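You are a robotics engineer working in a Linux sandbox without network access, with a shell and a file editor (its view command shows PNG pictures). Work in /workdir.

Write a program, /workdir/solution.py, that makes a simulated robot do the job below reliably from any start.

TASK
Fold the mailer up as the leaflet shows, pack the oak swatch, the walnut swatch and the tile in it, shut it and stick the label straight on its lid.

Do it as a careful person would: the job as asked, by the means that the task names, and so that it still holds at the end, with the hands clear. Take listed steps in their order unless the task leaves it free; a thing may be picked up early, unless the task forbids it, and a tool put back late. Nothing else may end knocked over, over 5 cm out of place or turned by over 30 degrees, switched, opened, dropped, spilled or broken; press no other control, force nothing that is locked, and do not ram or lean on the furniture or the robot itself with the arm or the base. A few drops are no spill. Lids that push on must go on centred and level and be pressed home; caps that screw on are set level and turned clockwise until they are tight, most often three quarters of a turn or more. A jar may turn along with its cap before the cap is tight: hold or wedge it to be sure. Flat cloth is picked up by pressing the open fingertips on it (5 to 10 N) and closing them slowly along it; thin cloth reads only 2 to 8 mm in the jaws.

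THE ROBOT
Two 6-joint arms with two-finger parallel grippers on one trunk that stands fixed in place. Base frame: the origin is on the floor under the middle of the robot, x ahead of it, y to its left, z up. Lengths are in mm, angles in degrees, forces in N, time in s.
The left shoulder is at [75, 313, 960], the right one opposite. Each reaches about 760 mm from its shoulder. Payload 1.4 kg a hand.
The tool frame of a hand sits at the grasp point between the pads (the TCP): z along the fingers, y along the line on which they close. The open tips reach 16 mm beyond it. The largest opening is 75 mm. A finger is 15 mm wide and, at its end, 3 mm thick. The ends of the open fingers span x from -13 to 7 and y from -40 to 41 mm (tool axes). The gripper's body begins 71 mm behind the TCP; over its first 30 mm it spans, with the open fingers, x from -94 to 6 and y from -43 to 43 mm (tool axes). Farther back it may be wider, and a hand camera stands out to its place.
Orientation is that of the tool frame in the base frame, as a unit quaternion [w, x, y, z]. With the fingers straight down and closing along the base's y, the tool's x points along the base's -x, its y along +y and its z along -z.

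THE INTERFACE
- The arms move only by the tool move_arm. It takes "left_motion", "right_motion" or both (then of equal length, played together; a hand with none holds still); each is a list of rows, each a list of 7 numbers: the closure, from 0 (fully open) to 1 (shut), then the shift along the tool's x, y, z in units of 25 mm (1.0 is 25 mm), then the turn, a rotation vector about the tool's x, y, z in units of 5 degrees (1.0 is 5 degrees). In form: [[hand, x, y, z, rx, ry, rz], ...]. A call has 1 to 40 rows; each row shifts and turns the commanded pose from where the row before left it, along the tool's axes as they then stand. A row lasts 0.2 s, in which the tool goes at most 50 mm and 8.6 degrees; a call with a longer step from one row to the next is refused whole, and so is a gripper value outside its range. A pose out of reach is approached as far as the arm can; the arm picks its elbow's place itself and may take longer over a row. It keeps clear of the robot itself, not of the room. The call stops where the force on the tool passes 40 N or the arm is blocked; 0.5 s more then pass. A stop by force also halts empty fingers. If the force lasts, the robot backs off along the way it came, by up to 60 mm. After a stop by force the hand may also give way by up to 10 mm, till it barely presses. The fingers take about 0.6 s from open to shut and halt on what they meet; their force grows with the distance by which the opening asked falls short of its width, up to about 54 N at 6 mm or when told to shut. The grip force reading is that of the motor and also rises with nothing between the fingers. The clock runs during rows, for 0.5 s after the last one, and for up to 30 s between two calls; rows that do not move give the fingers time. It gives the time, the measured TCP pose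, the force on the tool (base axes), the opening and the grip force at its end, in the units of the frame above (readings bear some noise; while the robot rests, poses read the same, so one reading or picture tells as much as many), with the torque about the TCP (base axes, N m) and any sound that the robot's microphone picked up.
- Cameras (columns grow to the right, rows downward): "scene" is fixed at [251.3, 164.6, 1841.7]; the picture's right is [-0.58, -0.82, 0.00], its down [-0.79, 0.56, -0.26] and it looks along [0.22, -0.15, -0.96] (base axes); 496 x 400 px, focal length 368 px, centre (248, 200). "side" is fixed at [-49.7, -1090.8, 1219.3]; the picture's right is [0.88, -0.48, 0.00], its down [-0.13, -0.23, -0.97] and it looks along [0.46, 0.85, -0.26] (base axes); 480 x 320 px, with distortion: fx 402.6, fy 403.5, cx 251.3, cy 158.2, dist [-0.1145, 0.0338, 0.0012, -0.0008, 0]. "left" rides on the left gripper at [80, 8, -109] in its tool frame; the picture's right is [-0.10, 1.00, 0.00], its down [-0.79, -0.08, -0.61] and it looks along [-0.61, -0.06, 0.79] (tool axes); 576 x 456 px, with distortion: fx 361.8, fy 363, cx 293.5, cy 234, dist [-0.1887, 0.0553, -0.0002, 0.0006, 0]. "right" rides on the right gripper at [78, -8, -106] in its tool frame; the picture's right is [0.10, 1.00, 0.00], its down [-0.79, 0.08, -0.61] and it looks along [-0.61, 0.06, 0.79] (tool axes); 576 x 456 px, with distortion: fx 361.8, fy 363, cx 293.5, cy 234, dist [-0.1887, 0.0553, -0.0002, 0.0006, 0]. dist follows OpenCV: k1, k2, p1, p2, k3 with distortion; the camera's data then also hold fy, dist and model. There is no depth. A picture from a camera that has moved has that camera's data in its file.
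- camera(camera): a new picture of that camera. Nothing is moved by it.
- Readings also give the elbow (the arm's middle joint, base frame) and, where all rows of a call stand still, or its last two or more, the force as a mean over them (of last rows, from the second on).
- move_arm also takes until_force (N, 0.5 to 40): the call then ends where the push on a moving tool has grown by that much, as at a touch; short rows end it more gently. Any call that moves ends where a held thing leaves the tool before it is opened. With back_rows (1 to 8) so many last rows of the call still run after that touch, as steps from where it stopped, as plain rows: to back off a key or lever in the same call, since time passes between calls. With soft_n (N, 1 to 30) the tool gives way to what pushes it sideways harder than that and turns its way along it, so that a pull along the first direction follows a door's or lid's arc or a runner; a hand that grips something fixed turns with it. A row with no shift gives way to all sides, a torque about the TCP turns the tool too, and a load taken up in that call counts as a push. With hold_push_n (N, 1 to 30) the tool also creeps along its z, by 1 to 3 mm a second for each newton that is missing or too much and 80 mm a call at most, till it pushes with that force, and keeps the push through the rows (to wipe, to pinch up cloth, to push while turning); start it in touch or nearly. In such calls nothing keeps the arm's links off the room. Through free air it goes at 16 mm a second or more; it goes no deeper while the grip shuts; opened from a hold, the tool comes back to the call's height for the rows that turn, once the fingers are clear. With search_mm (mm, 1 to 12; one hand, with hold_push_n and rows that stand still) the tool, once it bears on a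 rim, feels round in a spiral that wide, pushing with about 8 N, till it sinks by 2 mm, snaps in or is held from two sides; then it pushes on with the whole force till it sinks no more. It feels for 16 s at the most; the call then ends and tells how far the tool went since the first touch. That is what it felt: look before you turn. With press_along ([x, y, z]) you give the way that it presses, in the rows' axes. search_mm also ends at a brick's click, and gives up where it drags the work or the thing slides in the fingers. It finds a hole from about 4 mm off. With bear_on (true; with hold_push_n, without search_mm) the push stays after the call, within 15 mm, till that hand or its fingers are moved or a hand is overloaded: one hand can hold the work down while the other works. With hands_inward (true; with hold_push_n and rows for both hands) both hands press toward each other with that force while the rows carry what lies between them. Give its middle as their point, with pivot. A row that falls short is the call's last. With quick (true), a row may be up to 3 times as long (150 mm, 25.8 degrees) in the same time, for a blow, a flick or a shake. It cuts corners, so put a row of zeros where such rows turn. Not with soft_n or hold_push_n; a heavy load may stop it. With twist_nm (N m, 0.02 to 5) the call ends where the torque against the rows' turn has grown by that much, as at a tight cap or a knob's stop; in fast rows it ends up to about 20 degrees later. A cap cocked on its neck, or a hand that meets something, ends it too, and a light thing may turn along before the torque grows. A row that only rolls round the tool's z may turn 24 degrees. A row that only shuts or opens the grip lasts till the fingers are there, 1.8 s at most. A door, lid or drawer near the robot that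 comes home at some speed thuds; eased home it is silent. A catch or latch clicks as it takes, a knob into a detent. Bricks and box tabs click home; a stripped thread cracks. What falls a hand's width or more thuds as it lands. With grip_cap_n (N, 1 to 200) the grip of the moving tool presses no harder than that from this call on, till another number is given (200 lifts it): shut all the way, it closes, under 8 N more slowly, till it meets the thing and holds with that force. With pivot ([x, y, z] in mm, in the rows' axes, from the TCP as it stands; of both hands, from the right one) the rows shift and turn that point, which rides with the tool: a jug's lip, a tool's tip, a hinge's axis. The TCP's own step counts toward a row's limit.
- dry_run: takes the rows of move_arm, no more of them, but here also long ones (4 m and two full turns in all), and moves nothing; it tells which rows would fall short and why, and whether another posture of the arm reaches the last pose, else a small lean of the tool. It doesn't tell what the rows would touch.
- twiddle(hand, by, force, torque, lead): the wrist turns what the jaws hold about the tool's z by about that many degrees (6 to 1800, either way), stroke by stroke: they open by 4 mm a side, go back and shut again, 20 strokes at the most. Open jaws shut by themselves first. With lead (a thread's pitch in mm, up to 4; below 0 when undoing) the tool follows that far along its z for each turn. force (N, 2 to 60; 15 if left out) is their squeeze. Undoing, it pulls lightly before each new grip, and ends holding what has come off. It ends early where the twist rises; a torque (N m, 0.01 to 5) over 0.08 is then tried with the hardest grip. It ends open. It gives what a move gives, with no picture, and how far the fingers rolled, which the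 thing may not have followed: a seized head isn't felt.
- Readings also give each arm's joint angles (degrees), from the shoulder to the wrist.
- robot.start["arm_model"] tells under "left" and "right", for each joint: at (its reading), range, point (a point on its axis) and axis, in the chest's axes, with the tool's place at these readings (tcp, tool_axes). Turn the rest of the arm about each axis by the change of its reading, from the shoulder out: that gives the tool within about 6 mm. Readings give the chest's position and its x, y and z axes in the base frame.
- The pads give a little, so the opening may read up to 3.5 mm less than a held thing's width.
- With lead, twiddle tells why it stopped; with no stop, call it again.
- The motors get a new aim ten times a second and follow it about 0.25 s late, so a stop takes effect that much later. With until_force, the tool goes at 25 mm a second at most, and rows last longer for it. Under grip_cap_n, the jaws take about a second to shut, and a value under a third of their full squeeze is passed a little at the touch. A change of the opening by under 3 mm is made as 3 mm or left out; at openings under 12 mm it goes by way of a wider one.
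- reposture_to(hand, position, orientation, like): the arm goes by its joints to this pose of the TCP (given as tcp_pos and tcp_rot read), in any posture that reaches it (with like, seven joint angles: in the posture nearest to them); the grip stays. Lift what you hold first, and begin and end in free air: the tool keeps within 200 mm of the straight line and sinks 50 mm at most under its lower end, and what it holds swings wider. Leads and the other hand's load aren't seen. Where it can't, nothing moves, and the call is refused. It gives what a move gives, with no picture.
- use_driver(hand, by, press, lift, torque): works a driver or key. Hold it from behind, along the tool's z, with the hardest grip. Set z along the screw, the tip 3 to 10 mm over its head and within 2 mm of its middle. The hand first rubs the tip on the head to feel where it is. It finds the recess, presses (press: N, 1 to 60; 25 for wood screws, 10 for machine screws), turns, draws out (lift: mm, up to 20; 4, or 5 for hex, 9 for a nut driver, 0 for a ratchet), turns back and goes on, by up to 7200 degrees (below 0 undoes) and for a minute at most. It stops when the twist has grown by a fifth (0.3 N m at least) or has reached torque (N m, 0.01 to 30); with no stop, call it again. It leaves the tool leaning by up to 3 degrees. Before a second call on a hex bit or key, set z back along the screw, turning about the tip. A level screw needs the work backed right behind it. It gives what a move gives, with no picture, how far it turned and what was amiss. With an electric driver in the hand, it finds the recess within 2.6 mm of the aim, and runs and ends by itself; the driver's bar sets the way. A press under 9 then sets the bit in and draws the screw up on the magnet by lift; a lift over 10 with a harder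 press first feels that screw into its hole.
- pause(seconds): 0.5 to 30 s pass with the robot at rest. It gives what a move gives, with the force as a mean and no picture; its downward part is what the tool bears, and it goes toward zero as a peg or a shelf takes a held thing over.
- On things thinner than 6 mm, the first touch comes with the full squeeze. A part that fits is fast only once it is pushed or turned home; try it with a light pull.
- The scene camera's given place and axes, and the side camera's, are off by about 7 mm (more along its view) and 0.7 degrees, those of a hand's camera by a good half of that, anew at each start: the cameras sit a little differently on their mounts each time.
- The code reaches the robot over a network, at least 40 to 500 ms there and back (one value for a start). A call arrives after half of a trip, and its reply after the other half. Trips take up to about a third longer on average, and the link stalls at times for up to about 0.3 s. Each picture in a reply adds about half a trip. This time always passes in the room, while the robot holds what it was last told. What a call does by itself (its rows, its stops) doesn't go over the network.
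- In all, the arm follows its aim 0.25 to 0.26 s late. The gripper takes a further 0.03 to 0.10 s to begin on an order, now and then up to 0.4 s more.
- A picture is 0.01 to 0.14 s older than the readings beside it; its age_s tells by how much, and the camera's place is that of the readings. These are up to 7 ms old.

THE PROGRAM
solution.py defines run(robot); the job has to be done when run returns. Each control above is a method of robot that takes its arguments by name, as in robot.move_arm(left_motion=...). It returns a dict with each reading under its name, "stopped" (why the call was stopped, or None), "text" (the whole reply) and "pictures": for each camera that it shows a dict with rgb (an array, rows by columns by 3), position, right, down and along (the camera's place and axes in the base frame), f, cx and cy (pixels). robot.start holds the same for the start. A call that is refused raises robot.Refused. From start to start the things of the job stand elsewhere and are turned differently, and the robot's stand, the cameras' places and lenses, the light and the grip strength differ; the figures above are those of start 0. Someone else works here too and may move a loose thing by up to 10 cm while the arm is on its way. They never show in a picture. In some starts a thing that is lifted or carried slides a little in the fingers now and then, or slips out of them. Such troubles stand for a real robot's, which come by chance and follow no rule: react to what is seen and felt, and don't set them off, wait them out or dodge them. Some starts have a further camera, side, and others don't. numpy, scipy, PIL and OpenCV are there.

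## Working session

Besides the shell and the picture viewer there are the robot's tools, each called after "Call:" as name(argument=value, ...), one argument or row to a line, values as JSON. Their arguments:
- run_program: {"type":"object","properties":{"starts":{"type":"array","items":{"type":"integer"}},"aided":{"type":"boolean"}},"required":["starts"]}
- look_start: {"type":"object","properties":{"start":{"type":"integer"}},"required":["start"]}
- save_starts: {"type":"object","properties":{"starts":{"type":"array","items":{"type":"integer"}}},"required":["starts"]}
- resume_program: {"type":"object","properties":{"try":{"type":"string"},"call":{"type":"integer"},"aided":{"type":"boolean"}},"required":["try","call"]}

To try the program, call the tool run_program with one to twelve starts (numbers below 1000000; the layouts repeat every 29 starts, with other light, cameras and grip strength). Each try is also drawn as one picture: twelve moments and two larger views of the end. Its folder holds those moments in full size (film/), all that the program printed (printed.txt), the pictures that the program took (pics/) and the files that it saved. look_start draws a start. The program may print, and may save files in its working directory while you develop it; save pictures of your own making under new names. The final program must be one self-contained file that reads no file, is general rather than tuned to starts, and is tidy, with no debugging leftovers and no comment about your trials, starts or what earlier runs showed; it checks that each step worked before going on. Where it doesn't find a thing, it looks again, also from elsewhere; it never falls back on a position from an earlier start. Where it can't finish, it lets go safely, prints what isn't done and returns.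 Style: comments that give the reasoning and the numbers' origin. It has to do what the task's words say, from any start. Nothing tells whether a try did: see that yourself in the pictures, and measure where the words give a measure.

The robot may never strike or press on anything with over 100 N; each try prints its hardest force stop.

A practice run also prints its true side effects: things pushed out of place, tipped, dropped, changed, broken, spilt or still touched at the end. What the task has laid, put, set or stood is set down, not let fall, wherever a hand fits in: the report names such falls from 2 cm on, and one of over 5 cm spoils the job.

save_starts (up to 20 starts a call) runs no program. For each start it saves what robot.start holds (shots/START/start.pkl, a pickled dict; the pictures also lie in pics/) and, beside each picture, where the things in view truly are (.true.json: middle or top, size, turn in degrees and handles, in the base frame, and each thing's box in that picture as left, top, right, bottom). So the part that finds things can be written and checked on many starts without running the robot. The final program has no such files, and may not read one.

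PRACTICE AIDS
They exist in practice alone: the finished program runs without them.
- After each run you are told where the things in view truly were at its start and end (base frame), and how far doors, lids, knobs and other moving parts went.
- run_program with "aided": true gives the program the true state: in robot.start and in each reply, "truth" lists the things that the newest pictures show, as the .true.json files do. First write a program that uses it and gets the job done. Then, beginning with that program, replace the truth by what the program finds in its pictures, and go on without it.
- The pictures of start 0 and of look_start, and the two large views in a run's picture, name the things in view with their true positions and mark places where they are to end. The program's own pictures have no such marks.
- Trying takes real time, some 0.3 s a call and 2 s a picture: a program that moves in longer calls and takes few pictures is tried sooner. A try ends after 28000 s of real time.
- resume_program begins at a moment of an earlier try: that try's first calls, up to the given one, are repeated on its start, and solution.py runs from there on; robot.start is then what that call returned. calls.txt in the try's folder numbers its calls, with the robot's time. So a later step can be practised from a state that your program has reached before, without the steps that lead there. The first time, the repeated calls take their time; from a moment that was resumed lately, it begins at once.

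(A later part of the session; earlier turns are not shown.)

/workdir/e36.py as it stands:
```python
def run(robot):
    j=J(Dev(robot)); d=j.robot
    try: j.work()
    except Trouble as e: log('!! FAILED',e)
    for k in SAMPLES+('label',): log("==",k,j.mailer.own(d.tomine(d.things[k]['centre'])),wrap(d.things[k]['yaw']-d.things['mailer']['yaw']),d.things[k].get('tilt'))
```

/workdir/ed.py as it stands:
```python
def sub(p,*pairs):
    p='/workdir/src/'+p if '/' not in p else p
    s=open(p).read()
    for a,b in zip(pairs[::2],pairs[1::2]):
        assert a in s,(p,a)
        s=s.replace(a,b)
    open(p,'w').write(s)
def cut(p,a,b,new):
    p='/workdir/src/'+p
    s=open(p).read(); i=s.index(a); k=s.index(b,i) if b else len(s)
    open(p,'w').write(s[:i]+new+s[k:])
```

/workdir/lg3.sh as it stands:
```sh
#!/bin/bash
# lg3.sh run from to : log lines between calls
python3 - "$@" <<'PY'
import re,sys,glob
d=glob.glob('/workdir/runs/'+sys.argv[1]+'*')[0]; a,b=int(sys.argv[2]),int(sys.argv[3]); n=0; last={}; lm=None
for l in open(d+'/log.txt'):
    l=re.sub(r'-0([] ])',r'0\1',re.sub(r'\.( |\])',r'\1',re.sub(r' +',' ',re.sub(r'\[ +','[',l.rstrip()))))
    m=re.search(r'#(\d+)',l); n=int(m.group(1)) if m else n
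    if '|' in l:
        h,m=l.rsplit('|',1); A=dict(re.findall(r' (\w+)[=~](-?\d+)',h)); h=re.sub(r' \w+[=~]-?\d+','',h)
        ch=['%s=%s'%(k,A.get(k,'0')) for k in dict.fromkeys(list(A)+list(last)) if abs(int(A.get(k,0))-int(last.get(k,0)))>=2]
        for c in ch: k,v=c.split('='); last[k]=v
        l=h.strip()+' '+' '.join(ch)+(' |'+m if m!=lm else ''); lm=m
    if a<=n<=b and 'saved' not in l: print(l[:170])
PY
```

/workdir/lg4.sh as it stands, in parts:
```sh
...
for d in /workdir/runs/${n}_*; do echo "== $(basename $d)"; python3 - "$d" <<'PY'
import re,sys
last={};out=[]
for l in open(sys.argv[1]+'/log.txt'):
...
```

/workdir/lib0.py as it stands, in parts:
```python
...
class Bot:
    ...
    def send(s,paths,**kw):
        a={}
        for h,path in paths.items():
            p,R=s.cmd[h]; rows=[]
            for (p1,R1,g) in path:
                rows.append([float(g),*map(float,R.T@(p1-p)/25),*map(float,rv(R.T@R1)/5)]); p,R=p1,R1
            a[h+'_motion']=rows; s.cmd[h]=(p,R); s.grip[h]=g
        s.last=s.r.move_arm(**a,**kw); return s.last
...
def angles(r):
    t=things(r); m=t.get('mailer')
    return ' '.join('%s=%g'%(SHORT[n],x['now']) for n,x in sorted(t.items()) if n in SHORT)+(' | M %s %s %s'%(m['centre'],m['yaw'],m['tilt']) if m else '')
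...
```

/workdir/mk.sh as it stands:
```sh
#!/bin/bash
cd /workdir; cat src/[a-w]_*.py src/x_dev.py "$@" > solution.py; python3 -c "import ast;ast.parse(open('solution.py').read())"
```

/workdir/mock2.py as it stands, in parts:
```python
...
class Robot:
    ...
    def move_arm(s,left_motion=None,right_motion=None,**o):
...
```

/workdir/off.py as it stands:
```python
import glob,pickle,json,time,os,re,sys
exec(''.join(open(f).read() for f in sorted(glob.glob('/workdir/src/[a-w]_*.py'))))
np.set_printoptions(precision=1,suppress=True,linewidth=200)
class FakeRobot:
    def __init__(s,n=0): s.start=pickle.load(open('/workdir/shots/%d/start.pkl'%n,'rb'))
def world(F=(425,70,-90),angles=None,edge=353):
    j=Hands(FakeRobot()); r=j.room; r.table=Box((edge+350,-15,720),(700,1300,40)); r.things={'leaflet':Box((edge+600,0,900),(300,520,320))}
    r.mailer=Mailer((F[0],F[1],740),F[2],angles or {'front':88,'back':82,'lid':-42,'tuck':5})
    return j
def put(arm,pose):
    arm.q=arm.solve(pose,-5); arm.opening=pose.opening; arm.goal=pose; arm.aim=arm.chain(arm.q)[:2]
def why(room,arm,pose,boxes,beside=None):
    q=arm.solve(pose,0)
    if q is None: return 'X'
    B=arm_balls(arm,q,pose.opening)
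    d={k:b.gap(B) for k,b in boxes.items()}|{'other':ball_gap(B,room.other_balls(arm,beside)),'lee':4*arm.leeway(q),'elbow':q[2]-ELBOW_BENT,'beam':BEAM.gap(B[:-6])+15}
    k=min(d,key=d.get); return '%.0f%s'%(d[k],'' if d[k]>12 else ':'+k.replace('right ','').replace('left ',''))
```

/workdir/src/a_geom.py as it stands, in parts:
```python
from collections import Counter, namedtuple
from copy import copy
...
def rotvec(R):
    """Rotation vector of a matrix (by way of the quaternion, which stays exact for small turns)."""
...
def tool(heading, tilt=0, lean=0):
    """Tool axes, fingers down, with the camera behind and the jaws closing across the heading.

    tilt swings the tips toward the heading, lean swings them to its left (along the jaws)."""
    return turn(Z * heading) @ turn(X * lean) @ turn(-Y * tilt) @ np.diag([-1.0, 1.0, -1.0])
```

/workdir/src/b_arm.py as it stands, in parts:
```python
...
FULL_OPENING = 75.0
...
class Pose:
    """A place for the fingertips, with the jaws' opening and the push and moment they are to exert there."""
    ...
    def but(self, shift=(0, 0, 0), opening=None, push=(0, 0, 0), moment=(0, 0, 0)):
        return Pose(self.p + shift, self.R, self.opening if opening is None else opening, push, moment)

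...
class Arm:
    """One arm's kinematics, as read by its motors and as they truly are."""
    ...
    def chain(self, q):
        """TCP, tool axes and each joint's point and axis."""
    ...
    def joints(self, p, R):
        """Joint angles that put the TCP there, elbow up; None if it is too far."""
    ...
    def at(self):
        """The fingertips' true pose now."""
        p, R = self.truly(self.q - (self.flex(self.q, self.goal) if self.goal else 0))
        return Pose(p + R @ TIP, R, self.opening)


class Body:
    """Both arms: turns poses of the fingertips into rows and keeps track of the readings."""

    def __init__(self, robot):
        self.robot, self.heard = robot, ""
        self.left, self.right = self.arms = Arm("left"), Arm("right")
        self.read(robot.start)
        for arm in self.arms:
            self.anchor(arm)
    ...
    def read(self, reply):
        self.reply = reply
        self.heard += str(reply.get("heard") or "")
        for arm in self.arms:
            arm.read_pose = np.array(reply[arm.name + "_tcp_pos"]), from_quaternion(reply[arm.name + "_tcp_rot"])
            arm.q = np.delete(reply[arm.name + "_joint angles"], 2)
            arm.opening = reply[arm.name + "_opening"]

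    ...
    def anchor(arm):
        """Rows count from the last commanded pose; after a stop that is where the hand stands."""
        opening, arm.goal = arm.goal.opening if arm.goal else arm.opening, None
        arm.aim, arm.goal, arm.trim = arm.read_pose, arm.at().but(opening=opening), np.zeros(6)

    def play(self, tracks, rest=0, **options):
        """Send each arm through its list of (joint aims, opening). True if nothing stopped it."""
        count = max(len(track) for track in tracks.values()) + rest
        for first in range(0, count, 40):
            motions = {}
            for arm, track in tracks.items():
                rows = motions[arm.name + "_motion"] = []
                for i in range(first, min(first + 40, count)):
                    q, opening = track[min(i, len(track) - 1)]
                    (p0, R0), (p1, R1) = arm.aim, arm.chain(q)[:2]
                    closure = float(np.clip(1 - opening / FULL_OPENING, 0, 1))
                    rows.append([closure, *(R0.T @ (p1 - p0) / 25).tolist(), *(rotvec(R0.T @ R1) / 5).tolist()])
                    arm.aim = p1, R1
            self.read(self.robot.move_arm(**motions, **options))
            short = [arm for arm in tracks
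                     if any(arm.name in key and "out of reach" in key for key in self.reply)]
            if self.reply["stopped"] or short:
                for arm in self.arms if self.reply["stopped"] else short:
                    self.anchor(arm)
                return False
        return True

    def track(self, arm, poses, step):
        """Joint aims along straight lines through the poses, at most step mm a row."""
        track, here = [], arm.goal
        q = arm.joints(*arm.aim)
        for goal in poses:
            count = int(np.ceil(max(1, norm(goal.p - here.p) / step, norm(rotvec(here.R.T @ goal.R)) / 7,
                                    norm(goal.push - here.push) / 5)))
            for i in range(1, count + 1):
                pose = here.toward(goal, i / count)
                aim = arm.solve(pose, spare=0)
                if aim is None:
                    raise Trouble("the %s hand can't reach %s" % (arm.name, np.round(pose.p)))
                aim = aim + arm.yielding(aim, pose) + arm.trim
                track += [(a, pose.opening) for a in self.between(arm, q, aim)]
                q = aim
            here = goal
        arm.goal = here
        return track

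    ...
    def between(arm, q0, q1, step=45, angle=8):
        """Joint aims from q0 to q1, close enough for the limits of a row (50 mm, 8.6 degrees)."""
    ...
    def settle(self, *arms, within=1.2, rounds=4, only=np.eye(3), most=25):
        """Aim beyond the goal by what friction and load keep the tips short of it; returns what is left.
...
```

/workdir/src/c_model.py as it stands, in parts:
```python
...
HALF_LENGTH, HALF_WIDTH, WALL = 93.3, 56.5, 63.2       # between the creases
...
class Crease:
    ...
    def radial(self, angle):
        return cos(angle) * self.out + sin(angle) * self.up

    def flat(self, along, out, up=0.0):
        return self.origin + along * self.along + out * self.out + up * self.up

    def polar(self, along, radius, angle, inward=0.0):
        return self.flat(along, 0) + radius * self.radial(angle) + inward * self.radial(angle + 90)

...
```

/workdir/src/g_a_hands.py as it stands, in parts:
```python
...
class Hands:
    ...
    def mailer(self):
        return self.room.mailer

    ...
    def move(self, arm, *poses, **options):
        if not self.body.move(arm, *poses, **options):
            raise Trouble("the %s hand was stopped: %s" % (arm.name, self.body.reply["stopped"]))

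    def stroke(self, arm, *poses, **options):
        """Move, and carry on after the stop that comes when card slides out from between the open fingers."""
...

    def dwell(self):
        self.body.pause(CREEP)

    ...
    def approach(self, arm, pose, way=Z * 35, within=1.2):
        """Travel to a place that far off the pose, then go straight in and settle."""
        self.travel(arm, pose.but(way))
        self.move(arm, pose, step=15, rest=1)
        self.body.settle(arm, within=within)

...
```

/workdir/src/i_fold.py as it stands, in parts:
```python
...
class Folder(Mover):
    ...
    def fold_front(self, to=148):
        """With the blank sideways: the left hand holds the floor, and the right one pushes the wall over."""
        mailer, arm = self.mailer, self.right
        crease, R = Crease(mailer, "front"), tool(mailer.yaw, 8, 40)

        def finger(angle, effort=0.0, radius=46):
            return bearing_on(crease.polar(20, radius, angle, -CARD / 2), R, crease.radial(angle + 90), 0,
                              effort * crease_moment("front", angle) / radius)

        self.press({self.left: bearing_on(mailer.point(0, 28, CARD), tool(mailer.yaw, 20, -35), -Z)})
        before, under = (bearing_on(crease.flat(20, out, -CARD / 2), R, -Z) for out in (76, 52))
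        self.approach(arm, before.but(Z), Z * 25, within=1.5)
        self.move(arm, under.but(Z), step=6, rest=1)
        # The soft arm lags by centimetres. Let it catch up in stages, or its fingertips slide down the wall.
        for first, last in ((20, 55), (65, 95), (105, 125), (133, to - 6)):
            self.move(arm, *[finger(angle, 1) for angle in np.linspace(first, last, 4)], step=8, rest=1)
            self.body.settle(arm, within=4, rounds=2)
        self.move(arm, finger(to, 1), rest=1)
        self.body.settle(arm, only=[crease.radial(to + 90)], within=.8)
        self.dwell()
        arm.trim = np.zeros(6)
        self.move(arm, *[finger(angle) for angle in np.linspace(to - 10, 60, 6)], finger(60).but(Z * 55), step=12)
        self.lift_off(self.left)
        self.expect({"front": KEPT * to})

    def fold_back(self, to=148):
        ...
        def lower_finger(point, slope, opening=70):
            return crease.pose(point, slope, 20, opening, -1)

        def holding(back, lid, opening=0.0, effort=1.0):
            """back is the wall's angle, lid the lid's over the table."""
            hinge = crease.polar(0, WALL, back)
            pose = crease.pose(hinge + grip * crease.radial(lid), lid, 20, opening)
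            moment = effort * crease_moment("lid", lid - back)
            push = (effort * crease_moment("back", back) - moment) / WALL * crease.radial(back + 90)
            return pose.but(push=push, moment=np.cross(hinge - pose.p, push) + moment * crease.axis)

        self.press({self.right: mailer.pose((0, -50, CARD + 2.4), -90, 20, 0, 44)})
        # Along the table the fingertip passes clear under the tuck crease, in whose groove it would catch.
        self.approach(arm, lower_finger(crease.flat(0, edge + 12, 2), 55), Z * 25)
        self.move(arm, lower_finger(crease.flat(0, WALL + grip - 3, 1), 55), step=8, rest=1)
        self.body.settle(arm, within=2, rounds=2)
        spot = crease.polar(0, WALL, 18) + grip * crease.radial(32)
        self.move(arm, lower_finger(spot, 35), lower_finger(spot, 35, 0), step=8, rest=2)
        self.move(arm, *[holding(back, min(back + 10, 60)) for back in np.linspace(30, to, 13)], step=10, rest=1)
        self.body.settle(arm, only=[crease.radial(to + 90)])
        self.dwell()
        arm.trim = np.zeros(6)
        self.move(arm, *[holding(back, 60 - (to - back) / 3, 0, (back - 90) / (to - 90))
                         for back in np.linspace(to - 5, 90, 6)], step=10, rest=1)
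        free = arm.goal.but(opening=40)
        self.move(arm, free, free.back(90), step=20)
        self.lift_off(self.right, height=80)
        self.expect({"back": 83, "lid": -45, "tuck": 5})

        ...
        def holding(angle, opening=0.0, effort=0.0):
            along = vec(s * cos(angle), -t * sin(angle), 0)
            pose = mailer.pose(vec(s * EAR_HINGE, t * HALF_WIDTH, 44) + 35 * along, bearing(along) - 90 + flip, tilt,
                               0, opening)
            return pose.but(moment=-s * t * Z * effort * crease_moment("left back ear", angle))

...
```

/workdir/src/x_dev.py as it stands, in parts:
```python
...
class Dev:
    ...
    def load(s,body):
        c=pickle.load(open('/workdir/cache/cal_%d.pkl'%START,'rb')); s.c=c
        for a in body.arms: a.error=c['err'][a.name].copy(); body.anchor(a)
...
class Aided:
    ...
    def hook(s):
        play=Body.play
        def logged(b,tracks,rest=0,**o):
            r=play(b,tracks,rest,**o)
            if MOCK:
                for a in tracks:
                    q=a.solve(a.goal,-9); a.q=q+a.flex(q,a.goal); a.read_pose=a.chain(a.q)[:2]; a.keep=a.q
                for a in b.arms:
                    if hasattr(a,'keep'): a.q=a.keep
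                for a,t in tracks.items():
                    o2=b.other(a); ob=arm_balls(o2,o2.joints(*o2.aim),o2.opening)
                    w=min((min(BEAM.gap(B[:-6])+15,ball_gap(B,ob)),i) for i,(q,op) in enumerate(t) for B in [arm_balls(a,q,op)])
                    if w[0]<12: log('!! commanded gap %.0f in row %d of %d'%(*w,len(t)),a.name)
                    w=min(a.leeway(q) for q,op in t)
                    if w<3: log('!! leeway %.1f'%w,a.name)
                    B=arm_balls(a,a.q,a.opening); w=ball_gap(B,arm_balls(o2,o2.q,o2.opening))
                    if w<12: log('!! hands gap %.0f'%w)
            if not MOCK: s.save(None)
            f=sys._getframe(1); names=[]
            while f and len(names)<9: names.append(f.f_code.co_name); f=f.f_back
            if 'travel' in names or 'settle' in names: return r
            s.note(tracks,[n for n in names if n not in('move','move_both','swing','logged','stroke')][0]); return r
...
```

```bash
cd /workdir && ./lg3.sh 066 365 500 | grep -v settled | cut -c1-110 | sed 's/| 39.*//'
```

```text
#367 approach r [93 32 52] e[3 1 4] F[0 0 0] o34 F=91 B=78 RFe=89 LFe=88 RBe=87 LBe=88 lid=-48 tuck=10 Lw=-2 |
#369 roll_side r [90 31 47] e[0 0 -1] F[1 -1 0] o2 RBe=90 
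#370 roll_side r [89 23 40] e[-1 2 -1] F[0 2 9] o2 B=92
#371 roll_side r [93 23 40] e[-1 2 -1] F[-1 2 4] o2 Ro=5 
#373 approach l [-245 -1 11] e[-1 0 -1] F[1 1 1] o0 
#374 roll_side l [-218 -2 9] e[-2 -1 -3] F[-1 2 0] o0 
#375 roll_side r [89 24 41] e[-1 3 0] F[2 -3 10] o2 Lo=5 Lt=3 Li=2 Ro=0 
#376 roll_side l [-99 2 85] e[-5 3 0] F[-3 -1 3] o66 LFe=90 LBe=90 Lo=90 Lt=13 Li=11 
#377 roll_side r [89 22 40] e[-1 1 -1] F[3 0 3] o2 
#378 roll_side r [89 29 43] e[-1 3 -2] F[1 -2 2] o2 RBe=92 Lt=11 
#379 roll_side l [-80 2 72] e[-1 3 0] F[-1 -1 2] o66 Lt=44 Li=13
#381 roll_side l [-72 2 57] e[-1 2 0] F[-1 0 1] o55 Lt=79
#383 roll_side l [-70 1 48] e[4 2 5] F[-1 -1 3] o44 Lt=98 Li=17
#385 roll_side l [-79 0 32] e[2 1 2] F[-1 -2 3] o28 Li=55
#387 roll_side l [-84 0 30] e[6 0 6] F[0 -1 8] o15 Lt=79 Li=91
#389 roll_side l [-85 1 30] e[5 2 6] F[-1 -3 10] o15 
!! #391 heard click, click
!! #391 heard: click, click
#391 roll_side l [-87 4 30] e[3 4 5] F[2 -1 16] o10 Lt=81 Li=100 
#392 roll_side l [-90 2 12] e[1 2 -12] F[2 2 16] o10 Lt=85 Li=96 
#393 roll_side l [-89 2 12] e[1 2 -13] F[3 1 16] o9 
#394 let_go l [-89 0 8] e[1 -1 -3] F[0 -1 0] o30  
#395 let_go l [-90 1 75] e[0 0 -7] F[0 0 0] o30 
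#396 roll_side l [-89 2 76] e[0 0 -5] F[1 1 0] o0 
#398 press l [-88 7 73] e[0 0 0] F[0 0 1] o0 
#399 press l [-88 6 70] e[0 -1 2] F[0 0 12] o0  
#400 latch l [-87 6 71] e[1 -1 3] F[1 0 19] o0 Lt=91 Li=90
#401 lift_off l [-87 6 105] e[0 -1 -6] F[1 0 -1] o0  
#402 let_go r [88 28 44] e[-1 0 2] F[-1 4 0] o30 RBe=87 
#403 let_go r [90 27 88] e[2 -1 -5] F[0 -1 -2] o30 
#404 roll_side r [90 27 87] e[2 -1 -5] F[-1 0 -1] o30 
look roll_side B=88 
#417 approach l [-92 25 43] e[-2 1 0] F[-1 0 1] o34  
#419 roll_side l [-90 23 41] e[0 -1 -2] F[0 1 0] o9  
#420 roll_side l [-89 24 43] e[1 0 0] F[0 1 8] o9  
#421 roll_side l [-94 24 42] e[0 0 -2] F[2 2 4] o9  
#423 approach r [246 1 16] e[2 1 4] F[0 0 2] o0 
#425 roll_side r [216 -4 9] e[0 -3 -3] F[1 1 -2] o0 
#426 roll_side l [-89 24 44] e[1 1 0] F[-2 -2 10] o9 Ro=4 Rt=3 Ri=2 
#427 roll_side r [98 -1 85] e[4 0 -1] F[2 -2 1] o66 RBe=90 Ro=90 Rt=14 Ri=11 
#428 roll_side r [81 -1 70] e[2 0 -1] F[1 -1 2] o66 Rt=48 Ri=13 
#429 roll_side r [73 -1 54] e[2 0 -3] F[2 -1 2] o55 Rt=84 Ri=11
#431 roll_side r [71 1 47] e[-3 2 4] F[2 -2 4] o44 Rt=99 Ri=18
#433 roll_side r [78 3 34] e[-3 3 4] F[0 0 3] o27 Ri=53
#435 roll_side r [85 2 31] e[-5 3 6] F[2 -1 8] o14 Rt=75 Ri=95
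!! #436 stopped stopped in row 2 (right hand): the held thing left the tool; the commanded pose is now the mea
#437 roll_side r [89 4 31] e[-1 4 6] F[-1 0 3] o9  | 400 19 742 y-88 t0
#439 roll_side r [88 6 32] e[-2 6 8] F[0 1 11] o9 
!! #440 heard click, click
!! #440 heard: click, click
#440 roll_side r [89 6 25] e[-1 7 1] F[-1 1 18] o10 Rt=81 Ri=99
#441 roll_side r [90 -2 11] e[0 -2 -14] F[-3 4 9] o10 Rt=83 
#442 let_go r [90 -6 7] e[0 -3 -3] F[0 1 0] o30 Ri=97
#443 let_go r [90 -5 76] e[-1 -3 -5] F[1 -2 -1] o30 
#444 roll_side r [90 -4 76] e[0 -2 -4] F[0 0 0] o0 
#446 press r [87 7 75] e[-1 0 1] F[-1 -1 0] o0  
#447 press r [88 6 69] e[0 -1 1] F[-2 2 12] o0 Rt=85 Ri=95
#448 latch r [87 6 68] e[-1 -1 1] F[0 2 17] o0 Rt=94 Ri=87
#449 lift_off r [88 3 103] e[0 -3 -5] F[-2 4 -1] o0 
#450 let_go l [-89 21 40] e[0 -1 -1] F[0 2 1] o30 Lt=89 
#451 let_go l [-91 19 87] e[-2 -3 -4] F[2 2 -2] o30 
#452 roll_side l [-91 19 86] e[-2 -3 -5] F[0 1 -2] o30 
look roll_side  
```

```bash
cd /workdir && grep -E "^#(376|377|378|379|381|383) roll" runs/066_start0/log.txt | sed 's/RFe.*LBe=[0-9]*//; s/  */ /g' | cut -c1-150; python3 - <<'E'
import pickle
from off import *
for n in (376,377,378,379,381,383,387):
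    d=pickle.load(open('runs/066_start0/st/%d.pkl'%n,'rb')); m=d['things']['mailer']; a=d['arms'][1]
    A=Arm('right'); A.__dict__.update(a); A.goal=Pose(**a['goal']); P=A.at()
    print(n,d['ang']['back'],d['ang']['front'],d['ang']['right back ear'],m['centre'],m['tilt'],np.round(rotvec(P.R@A.goal.R.T),1), np.round(rotvec(P.R@tool(0,25).T),1))
E
```

```text
#376 roll_side l [-99. 2. 85.] e[-5. 3. -0.] F[-3. -1. 3.] o66 F~91 B~92 Lo=90 Lt=13 Li=11 lid~-48 tuck~10 Rw=-1 Lw~-2 | 399 18 741 y-89 t0
#377 roll_side r [89. 22. 40.] e[-1. 1. -1.] F[ 3. -0. 3.] o2 F~91 B~92 Lo=90 Lt=13 Li=11 lid~-48 tuck~10 Rw=-1 Lw~-2 | 399 18 741 y-89 t0
#378 roll_side r [89. 29. 43.] e[-1. 3. -2.] F[ 1. -2. 2.] o2 F~91 B~92 Lo=90 Lt=11 Li=10 lid~-48 tuck~10 Rw=-1 Lw~-2 | 399 16 741 y-87 t0
#379 roll_side l [-80. 2. 72.] e[-1. 3. 0.] F[-1. -1. 2.] o66 F~91 B~92 Lo=90 Lt=44 Li=13 lid~-48 tuck~10 Rw=-1 Lw~-2 | 399 16 741 y-87 t0
#381 roll_side l [-72. 2. 57.] e[-1. 2. 0.] F[-1. -0. 1.] o55 F~91 B~92 Lo=90 Lt=79 Li=12 lid~-48 tuck~10 Rw=-1 Lw~-2 | 399 16 741 y-87 t0
#383 roll_side l [-70. 1. 48.] e[4. 2. 5.] F[-1. -1. 3.] o44 F~91 B~92 Lo=90 Lt=98 Li=17 lid~-48 tuck~10 Rw=-1 Lw~-2 | 399 16 741 y-87 t0
376 92.4 90.9 89.8 [399.0, 18.0, 741.0] 0 [ 0.2 -1.  -0.2] [ 0.2 -3.   1.4]
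377 92.4 90.9 89.7 [399.0, 18.0, 741.0] 0 [ 0.1 -0.7 -0.3] [ 0.1 -2.7  1.2]
378 92.4 90.9 92.1 [399.0, 16.0, 741.0] 0 [-0.3 -0.9 -1. ] [-0.3  4.1  0.6]
379 92.4 90.9 92.1 [399.0, 16.0, 741.0] 0 [-0.3 -0.9 -1. ] [-0.3  4.1  0.6]
381 92.4 90.9 92.1 [399.0, 16.0, 741.0] 0 [-0.2 -0.9 -0.9] [-0.2  4.2  0.6]
383 92.4 90.9 92.1 [399.0, 16.0, 741.0] 0 [-0.2 -0.9 -0.9] [-0.2  4.2  0.6]
387 92.4 90.9 92.1 [399.0, 16.0, 741.0] 0 [-0.2 -0.9 -0.9] [-0.2  4.2  0.6]
```

```bash
cd /workdir && ./lg3.sh 065_start19 270 290 | cut -c1-150; ./lg3.sh 065_start4 256 272 | cut -c1-150;  ./lg3.sh 065_start0 237 256 | cut -c1-150
```

```text
>> #270 fold up the back wall
#272 press r [-3 -49 14] e[-3 1 3] F[1 0 2] o44  | 400 31 742 y2 t0
#273 settled r [-1 -50 12] e[-1 0 1] F[0 -1 0] o44 
#274 press r [-2 -48 6] e[-2 2 1] F[1 0 18] o44  | 400 31 741 y2 t0
#276 approach l [11 275 32] e[4 4 6] F[0 1 1] o70 
#277 settled l [6 271 25] e[0 0 0] F[1 1 1] o70 
#278 fold_back l [15 203 23] e[9 18 -2] F[0 4 4] o70 B=4 lid=5 tuck=31 | 401 31 741 y1 t0
!! #279 stopped stopped in row 2 (left hand): the force on the tool passed its limit at 40 N (the readings are from after the stop); the commanded pos
#279 settled l [14 199 23] e[0 0 0] F[0 1 1] o70  | 401 30 742 y1 t0
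#280 fold_back l [8 196 78] e[1 -4 5] F[-1 -1 1] o2 B=10 lid=17 tuck=4 | 399 29 746 y2 t5
#281 fold_back l [8 44 142] e[1 -8 22] F[-2 4 12] o2 F=98 B=105 lid=-48 tuck=2 | 403 -16 741 y2 t0
#284 settled l [10 26 135] e[4 -26 15] F[-1 1 6] o2 B=124 lid=-65 | 403 -14 741 y1 t0
#286 fold_back l [7 129 128] e[0 -2 -1] F[0 -1 -1] o2 F=93 B=69 lid=-31 | 400 10 744 y2 t2
#287 fold_back l [-25 194 181] e[-1 -1 -2] F[1 -1 -2] o40 F=90 B=64 tuck=11 | 397 13 741 y4 t0
#288 lift_off r [-7 -57 78] e[-4 -3 -9] F[0 0 -1] o44 
look fold_back  | 397 13 741 y4 t0 off [-3.6 -17.9] 2.0
>> #256 fold up the back wall
#258 press r [-4 -46 13] e[-4 4 2] F[1 0 1] o44  | 410 33 742 y7 t0
#260 settled r [-2 -52 7] e[-2 -2 -4] F[0 0 -1] o44 
#261 press r [-1 -49 6] e[-1 1 1] F[2 0 19] o44  | 410 33 741 y7 t0
#263 approach l [15 272 24] e[8 2 -1] F[0 0 4] o70 
#267 settled l [4 270 25] e[-3 -1 0] F[-1 -1 0] o70 
!! #268 stopped stopped in row 12 (left hand): the force on the tool passed its limit at 40 N (the readings are from after the stop); the commanded po
#268 fold_back l [13 213 23] e[0 0 0] F[0 0 1] o70 B=3 lid=4 tuck=23 | 411 32 742 y7 t1
!! trouble fold_back the left hand was stopped: stopped in row 12 (left hand): the force on the tool passed its limit at 40 N (the readings are from a
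#269 withdraw l [14 212 24] e[1 -1 2] F[-1 0 2] o75 
#270 withdraw l [-4 235 61] e[0 -1 -3] F[5 1 -2] o75 tuck=21 | 411 32 743 y7 t1
#271 withdraw r [-1 -52 6] e[0 -1 0] F[1 0 1] o74 B=5 | 411 34 742 y7 t0
#272 withdraw r [-21 -53 48] e[-2 -1 -6] F[4 1 -1] o74 B=2 lid=2 | 410 32 745 y7 t3
look fold_back tuck=19 B=0 lid=0 | 411 31 742 y6 t0 off [0.7 -2.1] -1.0
>> #237 fold up the back wall
#239 press r [-1 -48 14] e[-1 2 3] F[0 0 2] o44  | 408 36 742 y-7 t0
#240 settled r [0 -51 10] e[0 -1 -1] F[-6 -5 1] o44 
#241 press r [0 -48 7] e[0 2 2] F[-1 -2 20] o44  | 408 36 741 y-7 t0
#243 approach l [5 271 25] e[-1 1 0] F[0 0 0] o70  | 408 37 741 y-7 t0
#244 settled l [6 270 25] e[-1 -1 0] F[0 1 0] o70 
#245 fold_back l [18 203 24] e[11 18 0] F[1 2 1] o70 B=4 lid=5 tuck=30 | 408 36 741 y-7 t0
#247 settled l [13 190 25] e[7 5 0] F[2 7 1] o70 B=2 tuck=45
#248 fold_back l [3 191 76] e[-4 -8 3] F[-1 2 1] o2 B=22 lid=11 tuck=4 | 407 36 741 y-6 t0
#249 fold_back l [2 50 124] e[-5 -2 5] F[2 6 9] o2 B=141 LBe=-12 lid=-80 tuck=1 | 406 35 741 y-6 t0
#250 settled l [2 48 121] e[-5 -4 2] F[3 7 8] o2 B=144 LBe=-20 lid=-84
#252 fold_back l [3 129 125] e[-4 -2 -3] F[-1 0 -1] o2 B=88 LBe=-22 lid=-48 | 407 36 741 y-6 t0
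#253 fold_back l [-26 194 176] e[-1 -1 -7] F[0 -1 -1] o40 B=78 LBe=-10 tuck=10
#254 lift_off r [-2 -51 81] e[-2 -1 -6] F[1 2 -1] o44 
look fold_back RBe=-10 | 407 36 741 y-6 t0 off [-1 -0.1] 1.0
```

```bash
cd /workdir && grep -h "stopped" runs/06[456]*/log.txt | grep -v trouble | sed 's/#[0-9]*//; s/row [0-9]*/row N/' | sort | uniq -c | sort -rn | head; python3 - <<'E'
import pickle
from off import *
for r,ns,k in (('065_start19',(278,279,280),1),('066_start0',(435,436,437,438,439),0)):
  for n in ns:
    try: d=pickle.load(open('runs/%s/st/%d.pkl'%(r,n),'rb'))
    except Exception: continue
    a=d['arms'][k]; print(n,a['aim'][0],a['read_pose'][0])
E
grep -n "body.move\|body.swing\|body.play\|stroke(" src/*.py | grep -v "^src/x_dev" | cut -c1-150
```

```text
      8 !!  stopped stopped in row N (left hand): the held thing left the tool; the commanded pose is now the measured one
      8 !!  stopped stopped in row N (left hand): the force on the tool passed its limit at 40 N (the readings are from after the stop); the commanded pose is now the measured one
      5 !!  stopped stopped in row N (right hand): the held thing left the tool; the commanded pose is now the measured one
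      4 !!  stopped stopped in row N (right hand): the force on the tool passed its limit at 40 N (the readings are from after the stop); the commanded pose is now the measured one
      1 !!  stopped stopped in row N (right hand): the force on the tool passed its limit at 43 N (the readings are from after the stop); the commanded pose is now the measured one
      1 !!  stopped stopped in row N (left hand): the force on the tool passed its limit at 41 N (the readings are from after the stop); the commanded pose is now the measured one
      1 !!  stopped stopped in row N (left hand): the arm was blocked; the commanded pose is now the measured one
278 [341.7 -57.8 707.1] [385.3 -15.5 758.7]
279 [389.2 -14.5 763.4] [389.2 -14.5 763.4]
280 [389.2 -14.5 763.4] [388.8 -15.  765.5]
435 [386.6 125.8 766.8] [413.  115.8 790.6]
436 [415.6 115.3 791.4] [415.6 115.3 791.4]
437 [415.6 115.3 791.4] [415.5 115.2 791.4]
439 [415.6 115.3 791.4] [415.4 115.2 791.6]
src/e_shape.py:186:        if not self.body.swing(arm, *chosen, rest=1):
src/g_a_hands.py:40:        if not self.body.move(arm, *poses, **options):
src/g_a_hands.py:43:    def stroke(self, arm, *poses, **options):
src/g_a_hands.py:48:            if self.body.move(arm, *poses, **options):
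src/g_a_hands.py:52:            self.body.move(holder, held)
src/g_a_hands.py:77:        self.body.move_both({arm: [pose.but(Z * 6)] for arm, pose in poses.items()}, step=15, rest=1)
src/g_a_hands.py:79:        self.body.move_both({arm: [pose.but(push=-Z * 3), pose.but(push=-Z * force)]
src/g_a_hands.py:87:        self.body.move_both({arm: [pose, pose.but(Z * 12), pose.but(Z * height)] for arm, pose in here.items()},
src/g_a_hands.py:108:        self.body.move(arm, span(88, 73, 50, 20, .7), span(88, 71, 50, 21, .7), span(88, 70, 50, 22, .7),
src/g_look.py:33:        self.body.play(tracks, rest=1)
src/h_move.py:99:        self.body.move_both({arm: [self.dragging(pose, path) for pose in path] for arm, path in poses.items()},
src/i_fold.py:177:            self.stroke(arm, *[raising(outer) for outer in range(20, 91, 10)], step=10, rest=1)
src/i_fold.py:181:            self.stroke(arm, *[pushing(outer) for outer in np.linspace(first, 88, 5)], step=8, rest=1)
src/i_fold.py:188:                self.stroke(arm, *[rolling(max(last - short, begun - 10)) for short in (20, 10, 0)], step=8, rest=1)
src/i_fold.py:190:        self.stroke(arm, rolling(180, 9), rest=3)
src/i_fold.py:194:            self.body.move(arm, arm.goal.but(opening=0, push=-Z * force), rest=4, grip_cap_n=cap)
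src/k_shut.py:21:        self.stroke(arm, *[behind(angle) for angle in np.linspace(lid + 10, 20, 7)], step=8, rest=1)
src/k_shut.py:23:        self.stroke(arm, behind(0, 12), behind(0, 12).back(50), step=12)
src/k_shut.py:116:        self.stroke(arm, *[pushing(angle, radius=92 - angle * .3) for angle in np.linspace(10, 48, 5)], step=8, rest=1)
src/k_shut.py:118:        self.stroke(arm, tucking(48, 85), step=5, rest=3, grip_cap_n=20)
src/k_shut.py:119:        self.stroke(arm, *[tucking(47, tuck) for tuck in (95, 105, 115, 125, 135)], step=4, rest=2)
src/k_shut.py:120:        self.stroke(arm, *[tucking(lid, 135) for lid in (54, 61, 68)], step=4, rest=2)
src/k_shut.py:121:        self.stroke(arm, pushing(70, 30, 38, 2.5), pushing(72, 15, 50, 3), pushing(74, 5, 62, 3), step=3, rest=1)
src/k_shut.py:122:        self.stroke(arm, pushing(82, 0, 70, 3), pushing(90, 0, 75, 3), step=6, rest=1, grip_cap_n=200)
src/m_job.py:90:        self.body.move(arm, pose)
```

```bash
cd /workdir && python3 - <<'E'
from ed import *
import re
cut('b_arm.py','    def play(self','    def track(','''    def send(self, tracks, **options):
        motions = {}
        for arm, track in tracks.items():
            rows = motions[arm.name + "_motion"] = []
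            for q, opening in track:
                (p0, R0), (p1, R1) = arm.aim, arm.chain(q)[:2]
                closure = float(np.clip(1 - opening / FULL_OPENING, 0, 1))
                rows.append([closure, *(R0.T @ (p1 - p0) / 25).tolist(), *(rotvec(R0.T @ R1) / 5).tolist()])
                arm.aim = p1, R1
        self.read(self.robot.move_arm(**motions, **options))

    def play(self, tracks, rest=0, patience=2, **options):
        """Send each arm through its list of (joint aims, opening). True if it got to the end."""
        tracks = same_length(tracks, rest)
        for first in range(0, max(map(len, tracks.values())), 40):
            self.send({arm: track[first:first + 40] for arm, track in tracks.items()}, **options)
            why = self.reply["stopped"] or ""
            row = re.search(r"row (\\d+)", why)
            if row and patience and "blocked" not in why:
                return self.carry_on(tracks, first + max(int(row[1]) - 2, 0), patience - 1)
            short = [arm for arm in tracks if any(arm.name in key and "out of reach" in key for key in self.reply)]
            if why or short:
                for arm in self.arms if why else short:
                    self.anchor(arm)
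                return False
        return True

    def carry_on(self, tracks, row, patience):
        """A brief knock, or card sliding out between the fingers, ends a call and makes both arms let up."""
        ahead, catching_up = {}, {}
        for arm in self.arms:
            ahead[arm] = tracks[arm][row:] if arm in tracks else [(arm.joints(*arm.aim), arm.goal.opening)]
            (aim, opening), arm.aim = ahead[arm][0], arm.read_pose
            catching_up[arm] = [(q, opening) for q in self.between(arm, arm.q, aim, 15)]
        return self.play({arm: track + ahead[arm] for arm, track in same_length(catching_up).items()}, 0, patience)

''')
sub('b_arm.py','class Body:','''def same_length(tracks, extra=0):
    count = max(map(len, tracks.values())) + extra
    return {arm: track + track[-1:] * (count - len(track)) for arm, track in tracks.items()}


class Body:''')
sub('a_geom.py','from collections','import re\nfrom collections')
cut('g_a_hands.py','    def stroke(','    def dwell','')
for f in ('i_fold.py','k_shut.py'): sub(f,'self.stroke(','self.move(')
sub('x_dev.py','def logged(b,tracks,rest=0,**o):\n            r=play(b,tracks,rest,**o)','def logged(b,tracks,rest=0,patience=2,**o):\n            r=play(b,tracks,rest,patience,**o)')
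cut('i_fold.py','''        # Along the table the fingertip passes''','''        self.body.settle(arm, only=[crease.radial(to + 90)])
        self.dwell()
        arm.trim = np.zeros(6)
        self.move(arm, *[holding(back, 60''','''        back, lid = mailer.angles["back"], mailer.angles["back"] + mailer.angles["lid"]
        if back < 15:
            # Along the table the fingertip passes clear under the tuck crease, in whose groove it would catch.
            # Card jams on a pad that is much steeper than 35 degrees.
            self.approach(arm, lower_finger(crease.flat(0, edge + 12, 2), 42), Z * 25)
            self.move(arm, lower_finger(crease.flat(0, WALL + grip - 3, 2), 33), step=8, rest=1)
            self.body.settle(arm, within=2, rounds=2)
            spot = crease.polar(0, WALL, 18) + grip * crease.radial(32)
            self.move(arm, lower_finger(spot, 33), lower_finger(spot, 33, 0), step=8, rest=2)
        else:
            around = holding(back, lid, 60, 0)
            self.approach(arm, around, -around.R[:, 2] * 90, within=2)
            self.move(arm, around.but(opening=0), rest=3)
        self.move(arm, *[holding(angle, min(angle + 10, 60)) for angle in np.linspace(max(back, 30), to, 13)],
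                  step=10, rest=1)
''')
E
cat t2.py | head -30; python3 t2.py 0 walls "(-8,0,8)" "(390,415)" "(10,30,70)"
```

```text
from off import *
LAY=pickle.load(open('cache/layouts.pkl','rb'))
def job(n):
    j=Job(FakeRobot()); r=j.room
    d=LAY[n]; T=d['T']; o=vec(-10,0,0); A=turn(Z*T['label']['yaw']); j.label=Box(T['label']['centre']+o,LABEL,A)
    r.table=Box(d['table'][0]+o,*d['table'][1:]); r.things={'leaflet':Box(d['leaflet'][0]+o,*d['leaflet'][1:]),'feeder':Box(j.label.centre+A@(0,48,-37),FEEDER,A)}
    for a in j.body.arms: put(a,a.home())
    return j
AN={'walls':{},'ears':{'front':88,'back':83,'lid':-45,'tuck':5}}
AN['left']=AN['ears']|{k:88 for k in CREASES if 'ear' in k}
AN['right']=AN['left']|{'left '+k:90 for k in('outer','top','inner')}|{'back':90,'front':90}
AN['lid']={k:90 for k in CREASES}|{'lid':-45,'tuck':5,'left wing':0,'right wing':0}
W={}
def note(self,arm,pose):
    m=self.room.margin(arm,[pose],boxes=self.things); f=sys._getframe(2); N=[]
    while f.f_code.co_name!='perform': N.append(f.f_code.co_name); f=f.f_back
    k=N[-1] if N[-1]!='stick_label' else N[-2]
    if m<W.get(k,(np.inf,))[0]:
        q=arm.solve(pose,0); W[k]=(m,arm.name[0]+':'+why(self.room,arm,pose,self.things).split(':')[-1][:3]+'/'+(str(int(np.argmin(np.minimum(q-JOINT_RANGE[:,0],JOINT_RANGE[:,1]-q)))) if q is not None else '')+' '+N[0][:6])
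    self.least=min(m,self.least)
    if m<-30: raise Trouble('x')
StillBody.note=note
if __name__=='__main__':
  j=job(int(sys.argv[1])); st=sys.argv[2]; j.room.mailer=Mailer((0,0,0),0,AN[st])
  for w in eval(sys.argv[3]):
    for x in eval(sys.argv[4]):
      for y in eval(sys.argv[5]):
        W.clear(); m=j.margin_at(Mailer((x,y,740),w),st)
        print(w,x,'%3d'%y,'%4.0f'%m,*['| %s %.0f %s'%(k[-6:],*v) for k,v in W.items()])
-8 390  10   13 | t_flap 13 l:13/3 travel | _front 38 r:45/4 move | d_back 14 l:24/2 move
-8 390  30   12 | t_flap 25 l:25/3 travel | _front 38 r:45/4 move | d_back 12 l:22/2 move
-8 390  70    9 | t_flap 40 l:40/3 travel | _front 38 r:45/4 move | d_back 9 l:19/2 move
-8 415  10   15 | t_flap 21 l:21/3 travel | _front 37 r:45/4 move | d_back 15 l:25/4 move
-8 415  30   13 | t_flap 22 l:22/3 travel | _front 37 r:45/4 move | d_back 13 l:24/4 move
-8 415  70   10 | t_flap 31 l:31/3 travel | _front 38 r:45/4 move | d_back 10 l:21/4 move
0 390  10   17 | t_flap 17 l:17/3 travel | _front 36 r:45/4 move | d_back 23 l:31/2 move
0 390  30   19 | t_flap 19 l:19/3 travel | _front 36 r:45/4 move | d_back 21 l:30/2 move
0 390  70   18 | t_flap 36 l:36/3 travel | _front 36 r:45/4 move | d_back 18 l:27/2 move
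0 415  10   13 | t_flap 13 l:13/3 travel | _front 35 r:45/4 move | d_back 24 l:33/2 move
0 415  30   15 | t_flap 15 l:15/3 travel | _front 35 r:45/4 move | d_back 22 l:31/2 move
0 415  70   19 | t_flap 25 l:25/3 travel | _front 35 r:45/4 move | d_back 19 l:28/2 move
8 390  10   18 | t_flap 18 l:18/3 travel | _front 28 l:82/2 move_b | d_back 32 l:39/2 move
8 390  30   14 | t_flap 14 l:14/3 travel | _front 29 l:82/2 move_b | d_back 30 l:37/2 move
8 390  70   24 | t_flap 32 l:32/3 travel | _front 31 l:82/2 move_b | d_back 27 l:34/2 move
8 415  10   15 | t_flap 15 l:15/3 travel | _front 33 r:45/4 move | d_back 33 l:41/2 move
8 415  30   17 | t_flap 17 l:17/3 travel | _front 33 r:45/4 move | d_back 31 l:39/2 move
8 415  70   20 | t_flap 20 l:20/3 travel | _front 33 r:45/4 move | d_back 28 l:36/2 move
```

```bash
cd /workdir && ./mk.sh j.py e36.py && cat src/h_move.py src/j_pack.py
```

```text
# ---------------------------------------------------------------- making room

STROKE = vec(100, 100, 32)          # the most that one stroke shifts and turns the blank
GRIP_SPOTS = np.array([(u, v, CARD) for u in range(-210, 211, 30) for v in range(-90, 271, 30)
                       if PANEL_MAP[v + 116:v + 145, u + 226:u + 255].min() >= 0])


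def strokes_between(a, b):
    return max(norm((b.origin - a.origin)[:2]) / STROKE[0], abs(b.yaw - a.yaw) / STROKE[2])


def stations(route, per_stroke=4):
    """Places of the mailer along a route."""
    places = []
    for a, b in zip(route, route[1:]):
        count = int(np.ceil(per_stroke * strokes_between(a, b))) + 1
        places += [a.toward(b, (i + 1) / count) for i in range(count)]
    return places


def footprint(places):
    return np.vstack([place.origin + RIM_PLACE[::3] @ place.axes.T + Z * 8 for place in places])


class Mover(Looker):
    """Sets samples aside and slides the flat blank to where both hands can work on it."""

    def route(self, goal):
        """The shortest way for the blank that keeps it on the table and off the feeder and the leaflet."""
        room, start = self.room, self.mailer
        fixed = [box for name, box in room.things.items() if name not in SAMPLES]

        def clearance(places):
            rim = footprint(places)
            # The blank's weight centres 45 mm behind the middle of its floor.
            return min([box.distance(rim).min() for box in fixed]
                       + [place.point(0, 45)[0] - room.edge - 20 for place in places])

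        short = wrap(goal.yaw - start.yaw)
        routes = []
        for swivel in (short, short - 360 * np.sign(short))[:1 + (abs(short) > 130)]:
            end = Mailer(goal.origin, start.yaw + swivel, start.angles)
            routes += [[start, end]]
            routes += [[start, Mailer((x, y, goal.origin[2]), start.yaw + share * swivel), end]
                       for x in np.linspace(max(room.edge + 50, 340), min(room.edge + 200, 520), 5)
                       for y in range(-70, 180, 40) for share in (0, .25, .5, .75, 1)]
        routes.sort(key=lambda route: sum(map(strokes_between, route, route[1:])) + .2 * len(route))
        enough, best = min(25, clearance([start]) - 1, clearance([goal]) - 1), (-np.inf, None)
        for route in routes:
            best = max(best, (clearance(stations(route)), route), key=lambda each: each[0])
            if best[0] >= enough:
                break
        return best[1]

    def pressing(self, arm, spot, places):
        """Poses of shut fingers that ride on a spot of the blank through those places."""
        points = [place.point(*spot) for place in places]
        R = tool(arm.outward(np.mean(points, 0))[0] * .7, max(reaching(arm, p) for p in points))
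        return [bearing_on(p, R, -Z) for p in points]

    def grip_spots(self, places):
        """Where both hands can press on the blank all through a stroke, well apart; None if nowhere."""
        paths = np.array([place.origin + GRIP_SPOTS @ place.axes.T for place in places])
        usable = (paths[..., 0] > max(self.room.edge + 25, 300)).all(0)
        far = [np.linalg.norm((paths - arm.shoulder)[..., :2], axis=-1).max(0) for arm in self.body.arms]
        fit = [np.where(usable & (r < 590), -.4 * np.maximum(r - 450, 0)
                        - np.maximum(360 - paths[..., 0].min(0), 0), -np.inf) for r in far]
        apart = (paths[:, :, None, 1] - paths[:, None, :, 1]).min(0)
        score = np.where(apart > 140, fit[0][:, None] + fit[1] - np.abs(apart - 250) / 2, -np.inf)
        for flat in np.argsort(-score, axis=None)[:25]:
            i, j = np.unravel_index(flat, score.shape)
            if not np.isfinite(score[i, j]):
                break
            poses = {arm: self.pressing(arm, GRIP_SPOTS[k], places) for arm, k in zip(self.body.arms, (i, j))}
            boxes = self.room.things | {"table": self.room.table}
            if all(self.room.margin(arm, [pose, pose.but(Z * 40), self.dragging(pose, poses[arm])], ("table",),
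                                    other, boxes) > 12
                   for arm in poses for pose, other in zip(poses[arm], poses[self.body.other(arm)])):
                return poses
        return None

    @staticmethod
    def dragging(pose, path):
        way = path[-1].p - path[0].p
        return pose.but(push=(PRESS - 3) * (FRICTION * way / max(norm(way), 8) - Z))

    def slide_once(self, goal):
        """One stroke along the route: pressing fingertips grip the card a little better than the table does."""
        start, after = self.route(goal)[:2]
        whole = 1 / max(strokes_between(start, after), 1)
        for share in (whole, whole * .6, whole * .3):
            poses = self.grip_spots([start.toward(after, share * t) for t in (0, .5, 1)])
            if poses:
                break
        else:
            raise Trouble("the hands find no hold on the blank")
        self.press({arm: path[0] for arm, path in poses.items()}, PRESS - 3)
        self.body.move_both({arm: [self.dragging(pose, path) for pose in path] for arm, path in poses.items()},
                            step=12, rest=1)
        self.body.settle(*poses, within=5, rounds=2, only=(X, Y), most=15)
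        self.lift_off(*poses)
        self.room.mailer = start.toward(after, share)

    def sample_grasp(self, name, tidy=False):
        """The best grasp across the sample's width, or None. One that is not tidy may be askew or off centre."""
        box, arm, found = self.room.things[name], self.left, []
        out, _ = arm.outward(box.centre)
        along = out + wrap(box.yaw - out, 180)
        for heading in (along, along - 180 * np.sign(along - out)):
            for skew in (0,) if tidy else (0, 12, 24, 34):
                for tilt in (25, 31, 37) if tidy else (25, 31, 37, 43, 15, 5):
                    for back in (0,) if tidy else (0, 12, 22):
                        cost = skew + back + abs(tilt - 25) / 2 + abs(heading - out) / 10
                        place = box.centre - back * turn(Z * heading)[:, 0] - Z * (SAMPLE[2] / 2 - 3.5)
                        R = tool(heading - skew * np.sign(heading - out), tilt)
                        found.append((cost, Pose(place + Z * TIP_HALF * sin(tilt), R, 72 if skew else 66)))
        for _, pose in sorted(found, key=lambda each: each[0]):
            if self.room.margin(arm, [pose, pose.but(Z * 28)], (name, "table") + tuple(NAMES)) > 4:
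                return pose
        return None

    def draw_nearer(self, name):
        """Hook the fingertips behind a sample that can't be gripped where it lies, and draw it toward the shoulder."""
        box, arm = self.room.things[name], self.left
        out, far = arm.outward(box.centre)
        way = turn(Z * out)[:, 0]
        behind = box.centre + way * (np.abs(way @ box.axes) @ box.half + 18) - Z * 3
        for tilt in (30, 38, 46, 54):
            hook = bearing_on(behind, tool(out, tilt), -Z, 24)
            if far > 450 and self.room.margin(arm, [hook, hook.but(Z * 25)], (name, "table")) > 3:
                self.approach(arm, hook, Z * 25, within=2)
                self.move(arm, hook.but(-way * 85), hook.but(-way * 70 + Z * 30), step=10)
                self.room.things[name] = Box(box.centre - way * 70, SAMPLE, box.axes)
                return
        raise Trouble("the %s is out of reach" % name)

    def take_sample(self, name, pose):
        arm = self.left
        self.approach(arm, pose, Z * 28, within=1.5)
        self.move(arm, pose.but(opening=25), rest=4, grip_cap_n=10)
        self.move(arm, pose.but(opening=0), rest=1, grip_cap_n=200)
        if not SAMPLE[1] - 6 < arm.opening < 66:
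            self.move(arm, pose.but(), pose.but(Z * 28), step=15)
            raise Trouble("the fingers missed the " + name)

    def set_down(self, pose, opening, push=3):
        """Lower what the left hand holds until the ground bears it, and let go."""
        arm = self.left
        self.move(arm, pose.but(Z * 22, 0), step=15, rest=1)
        self.body.settle(arm)
        self.move(arm, pose.but(Z * 4, 0), pose.but(opening=0, push=-Z * push), step=6, rest=1)
        if (arm.at().p - pose.p)[2] > 6:
            # Caught on a neighbour's edge: sideways it slips off that, and shoves the neighbour aside.
            self.move(arm, *[pose.but(pose.R[:, 1] * aside, 0, -Z * 3) for aside in (12, -12, 0)], step=4, rest=1)
        self.move(arm, arm.goal.but(), arm.goal.but(opening=opening), rest=2)

    def parking_place(self, name, busy):
        """The nearest free spot at which the left hand can take the sample up again with ease."""
        room, arm, box = self.room, self.left, self.room.things[name]
        others = [room.things[other].centre for other in SAMPLES if other != name and other in room.things]
        spots = np.array([(x, y, box.centre[2]) for x in np.arange(max(room.edge + 60, 350), 620, 15)
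                          for y in np.arange(250, room.table.centre[1] + room.table.half[1] - 60, 15)])
        spots = spots[np.linalg.norm((spots - arm.shoulder)[:, :2], axis=1) < 570]
        clear = np.linalg.norm(spots[:, None] - busy, axis=2).min(1)
        free = clear > 62
        for other in others:
            free &= np.linalg.norm(spots - other, axis=1) > 90
        cost = np.linalg.norm(spots - box.centre, axis=1) + 4 * np.maximum(100 - clear, 0)
        return spots[free][np.argsort(cost[free])]

    def park(self, name, busy):
        """Carry a sample aside, low over the table, and leave it pointing away from the shoulder."""
        room, arm, box = self.room, self.left, self.room.things[name]
        grasp = self.sample_grasp(name)
        if grasp is None:
            return self.draw_nearer(name)
        heading = bearing(grasp.R[:, 1]) - 90
        boxes = {key: each for key, each in room.obstacles().items() if key != name}
        for spot in self.parking_place(name, busy)[:60]:
            swivel = wrap(arm.outward(spot)[0] - heading)
            way = [grasp.swung(box.centre, Z * swivel * t).but((spot - box.centre) * t + Z * 28, 0)
                   for t in np.linspace(0, 1, 5)]
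            end = way[-1].but(-Z * 28, 60)
            if min(room.margin(arm, way[1:], boxes=boxes) + 4, room.margin(arm, [end], ("table",), boxes=boxes)) > 6:
                break
        else:
            raise Trouble("there is no room to set the %s aside" % name)
        self.take_sample(name, grasp)
        self.move(arm, *way, step=20)
        self.set_down(end, 60)
        self.move(arm, end.but(Z * 28), step=15)
        room.things[name] = Box(spot, SAMPLE, turn(Z * (box.yaw + swivel)))

# ---------------------------------------------------------------- packing

# The samples lie side by side, clear of the wings and the tuck flap. The hand is too broad to set one
# down beside a wall, so the two light ones are set down nearer the middle and nudged outward.
PACKED_V = 5.0
PACKED_U = {"oak swatch": -51.0, "walnut swatch": 51.0, "tile": 0.0}
SET_DOWN_U = 18.0


class Packer(Folder):
    def pack(self, name):
        arm, box, mailer = self.left, self.room.things[name], self.mailer
        grasp = self.sample_grasp(name, tidy=True)
        self.take_sample(name, grasp)
        held = arm.at()
        del self.room.things[name]
        side = np.sign(PACKED_U[name])
        swivel = wrap(mailer.yaw + 180 - bearing(grasp.R[:, 1]))
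        spot = mailer.point(side * SET_DOWN_U, PACKED_V, CARD + SAMPLE[2] / 2)
        down = grasp.swung(box.centre, Z * swivel).but(spot - box.centre + Z * (held.p - grasp.p)[2], 0)
        self.move(arm, grasp.but(Z * 40, 0))
        self.approach(arm, down.but(Z * 85), Z * 15, within=2)
        # Between its neighbours there is room for the very tips only: they stay 4 mm higher.
        self.set_down(down.but(Z * 4 * (not side)), 49, 3 * abs(side))
        self.move(arm, down.but(Z * 26, 49), step=12)
        if side:
            self.nudge(side, abs(PACKED_U[name]))
        self.move(arm, arm.goal.but(Z * 85), step=20)
        self.packed.add(name)

    def nudge(self, side, to):
        """Push a sample outward with the back of the shut fingers, which is broad enough to keep it square."""
        def pusher(u, w):
            return self.mailer.pose((side * (u - SAMPLE[1] / 2 - 5), 0, w), -side * 4, 22)

        self.move(self.left, pusher(SET_DOWN_U + 10, 30), pusher(SET_DOWN_U - 7, 30), pusher(SET_DOWN_U - 7, 9), step=12,
                  rest=1)
        self.body.settle(self.left, within=1.5)
        self.move(self.left, pusher(to - 3, 9), step=5, rest=1)
        self.move(self.left, pusher(to, 9), rest=1)
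        self.body.settle(self.left, within=1)
        self.move(self.left, pusher(to - 15, 12), step=8)
```

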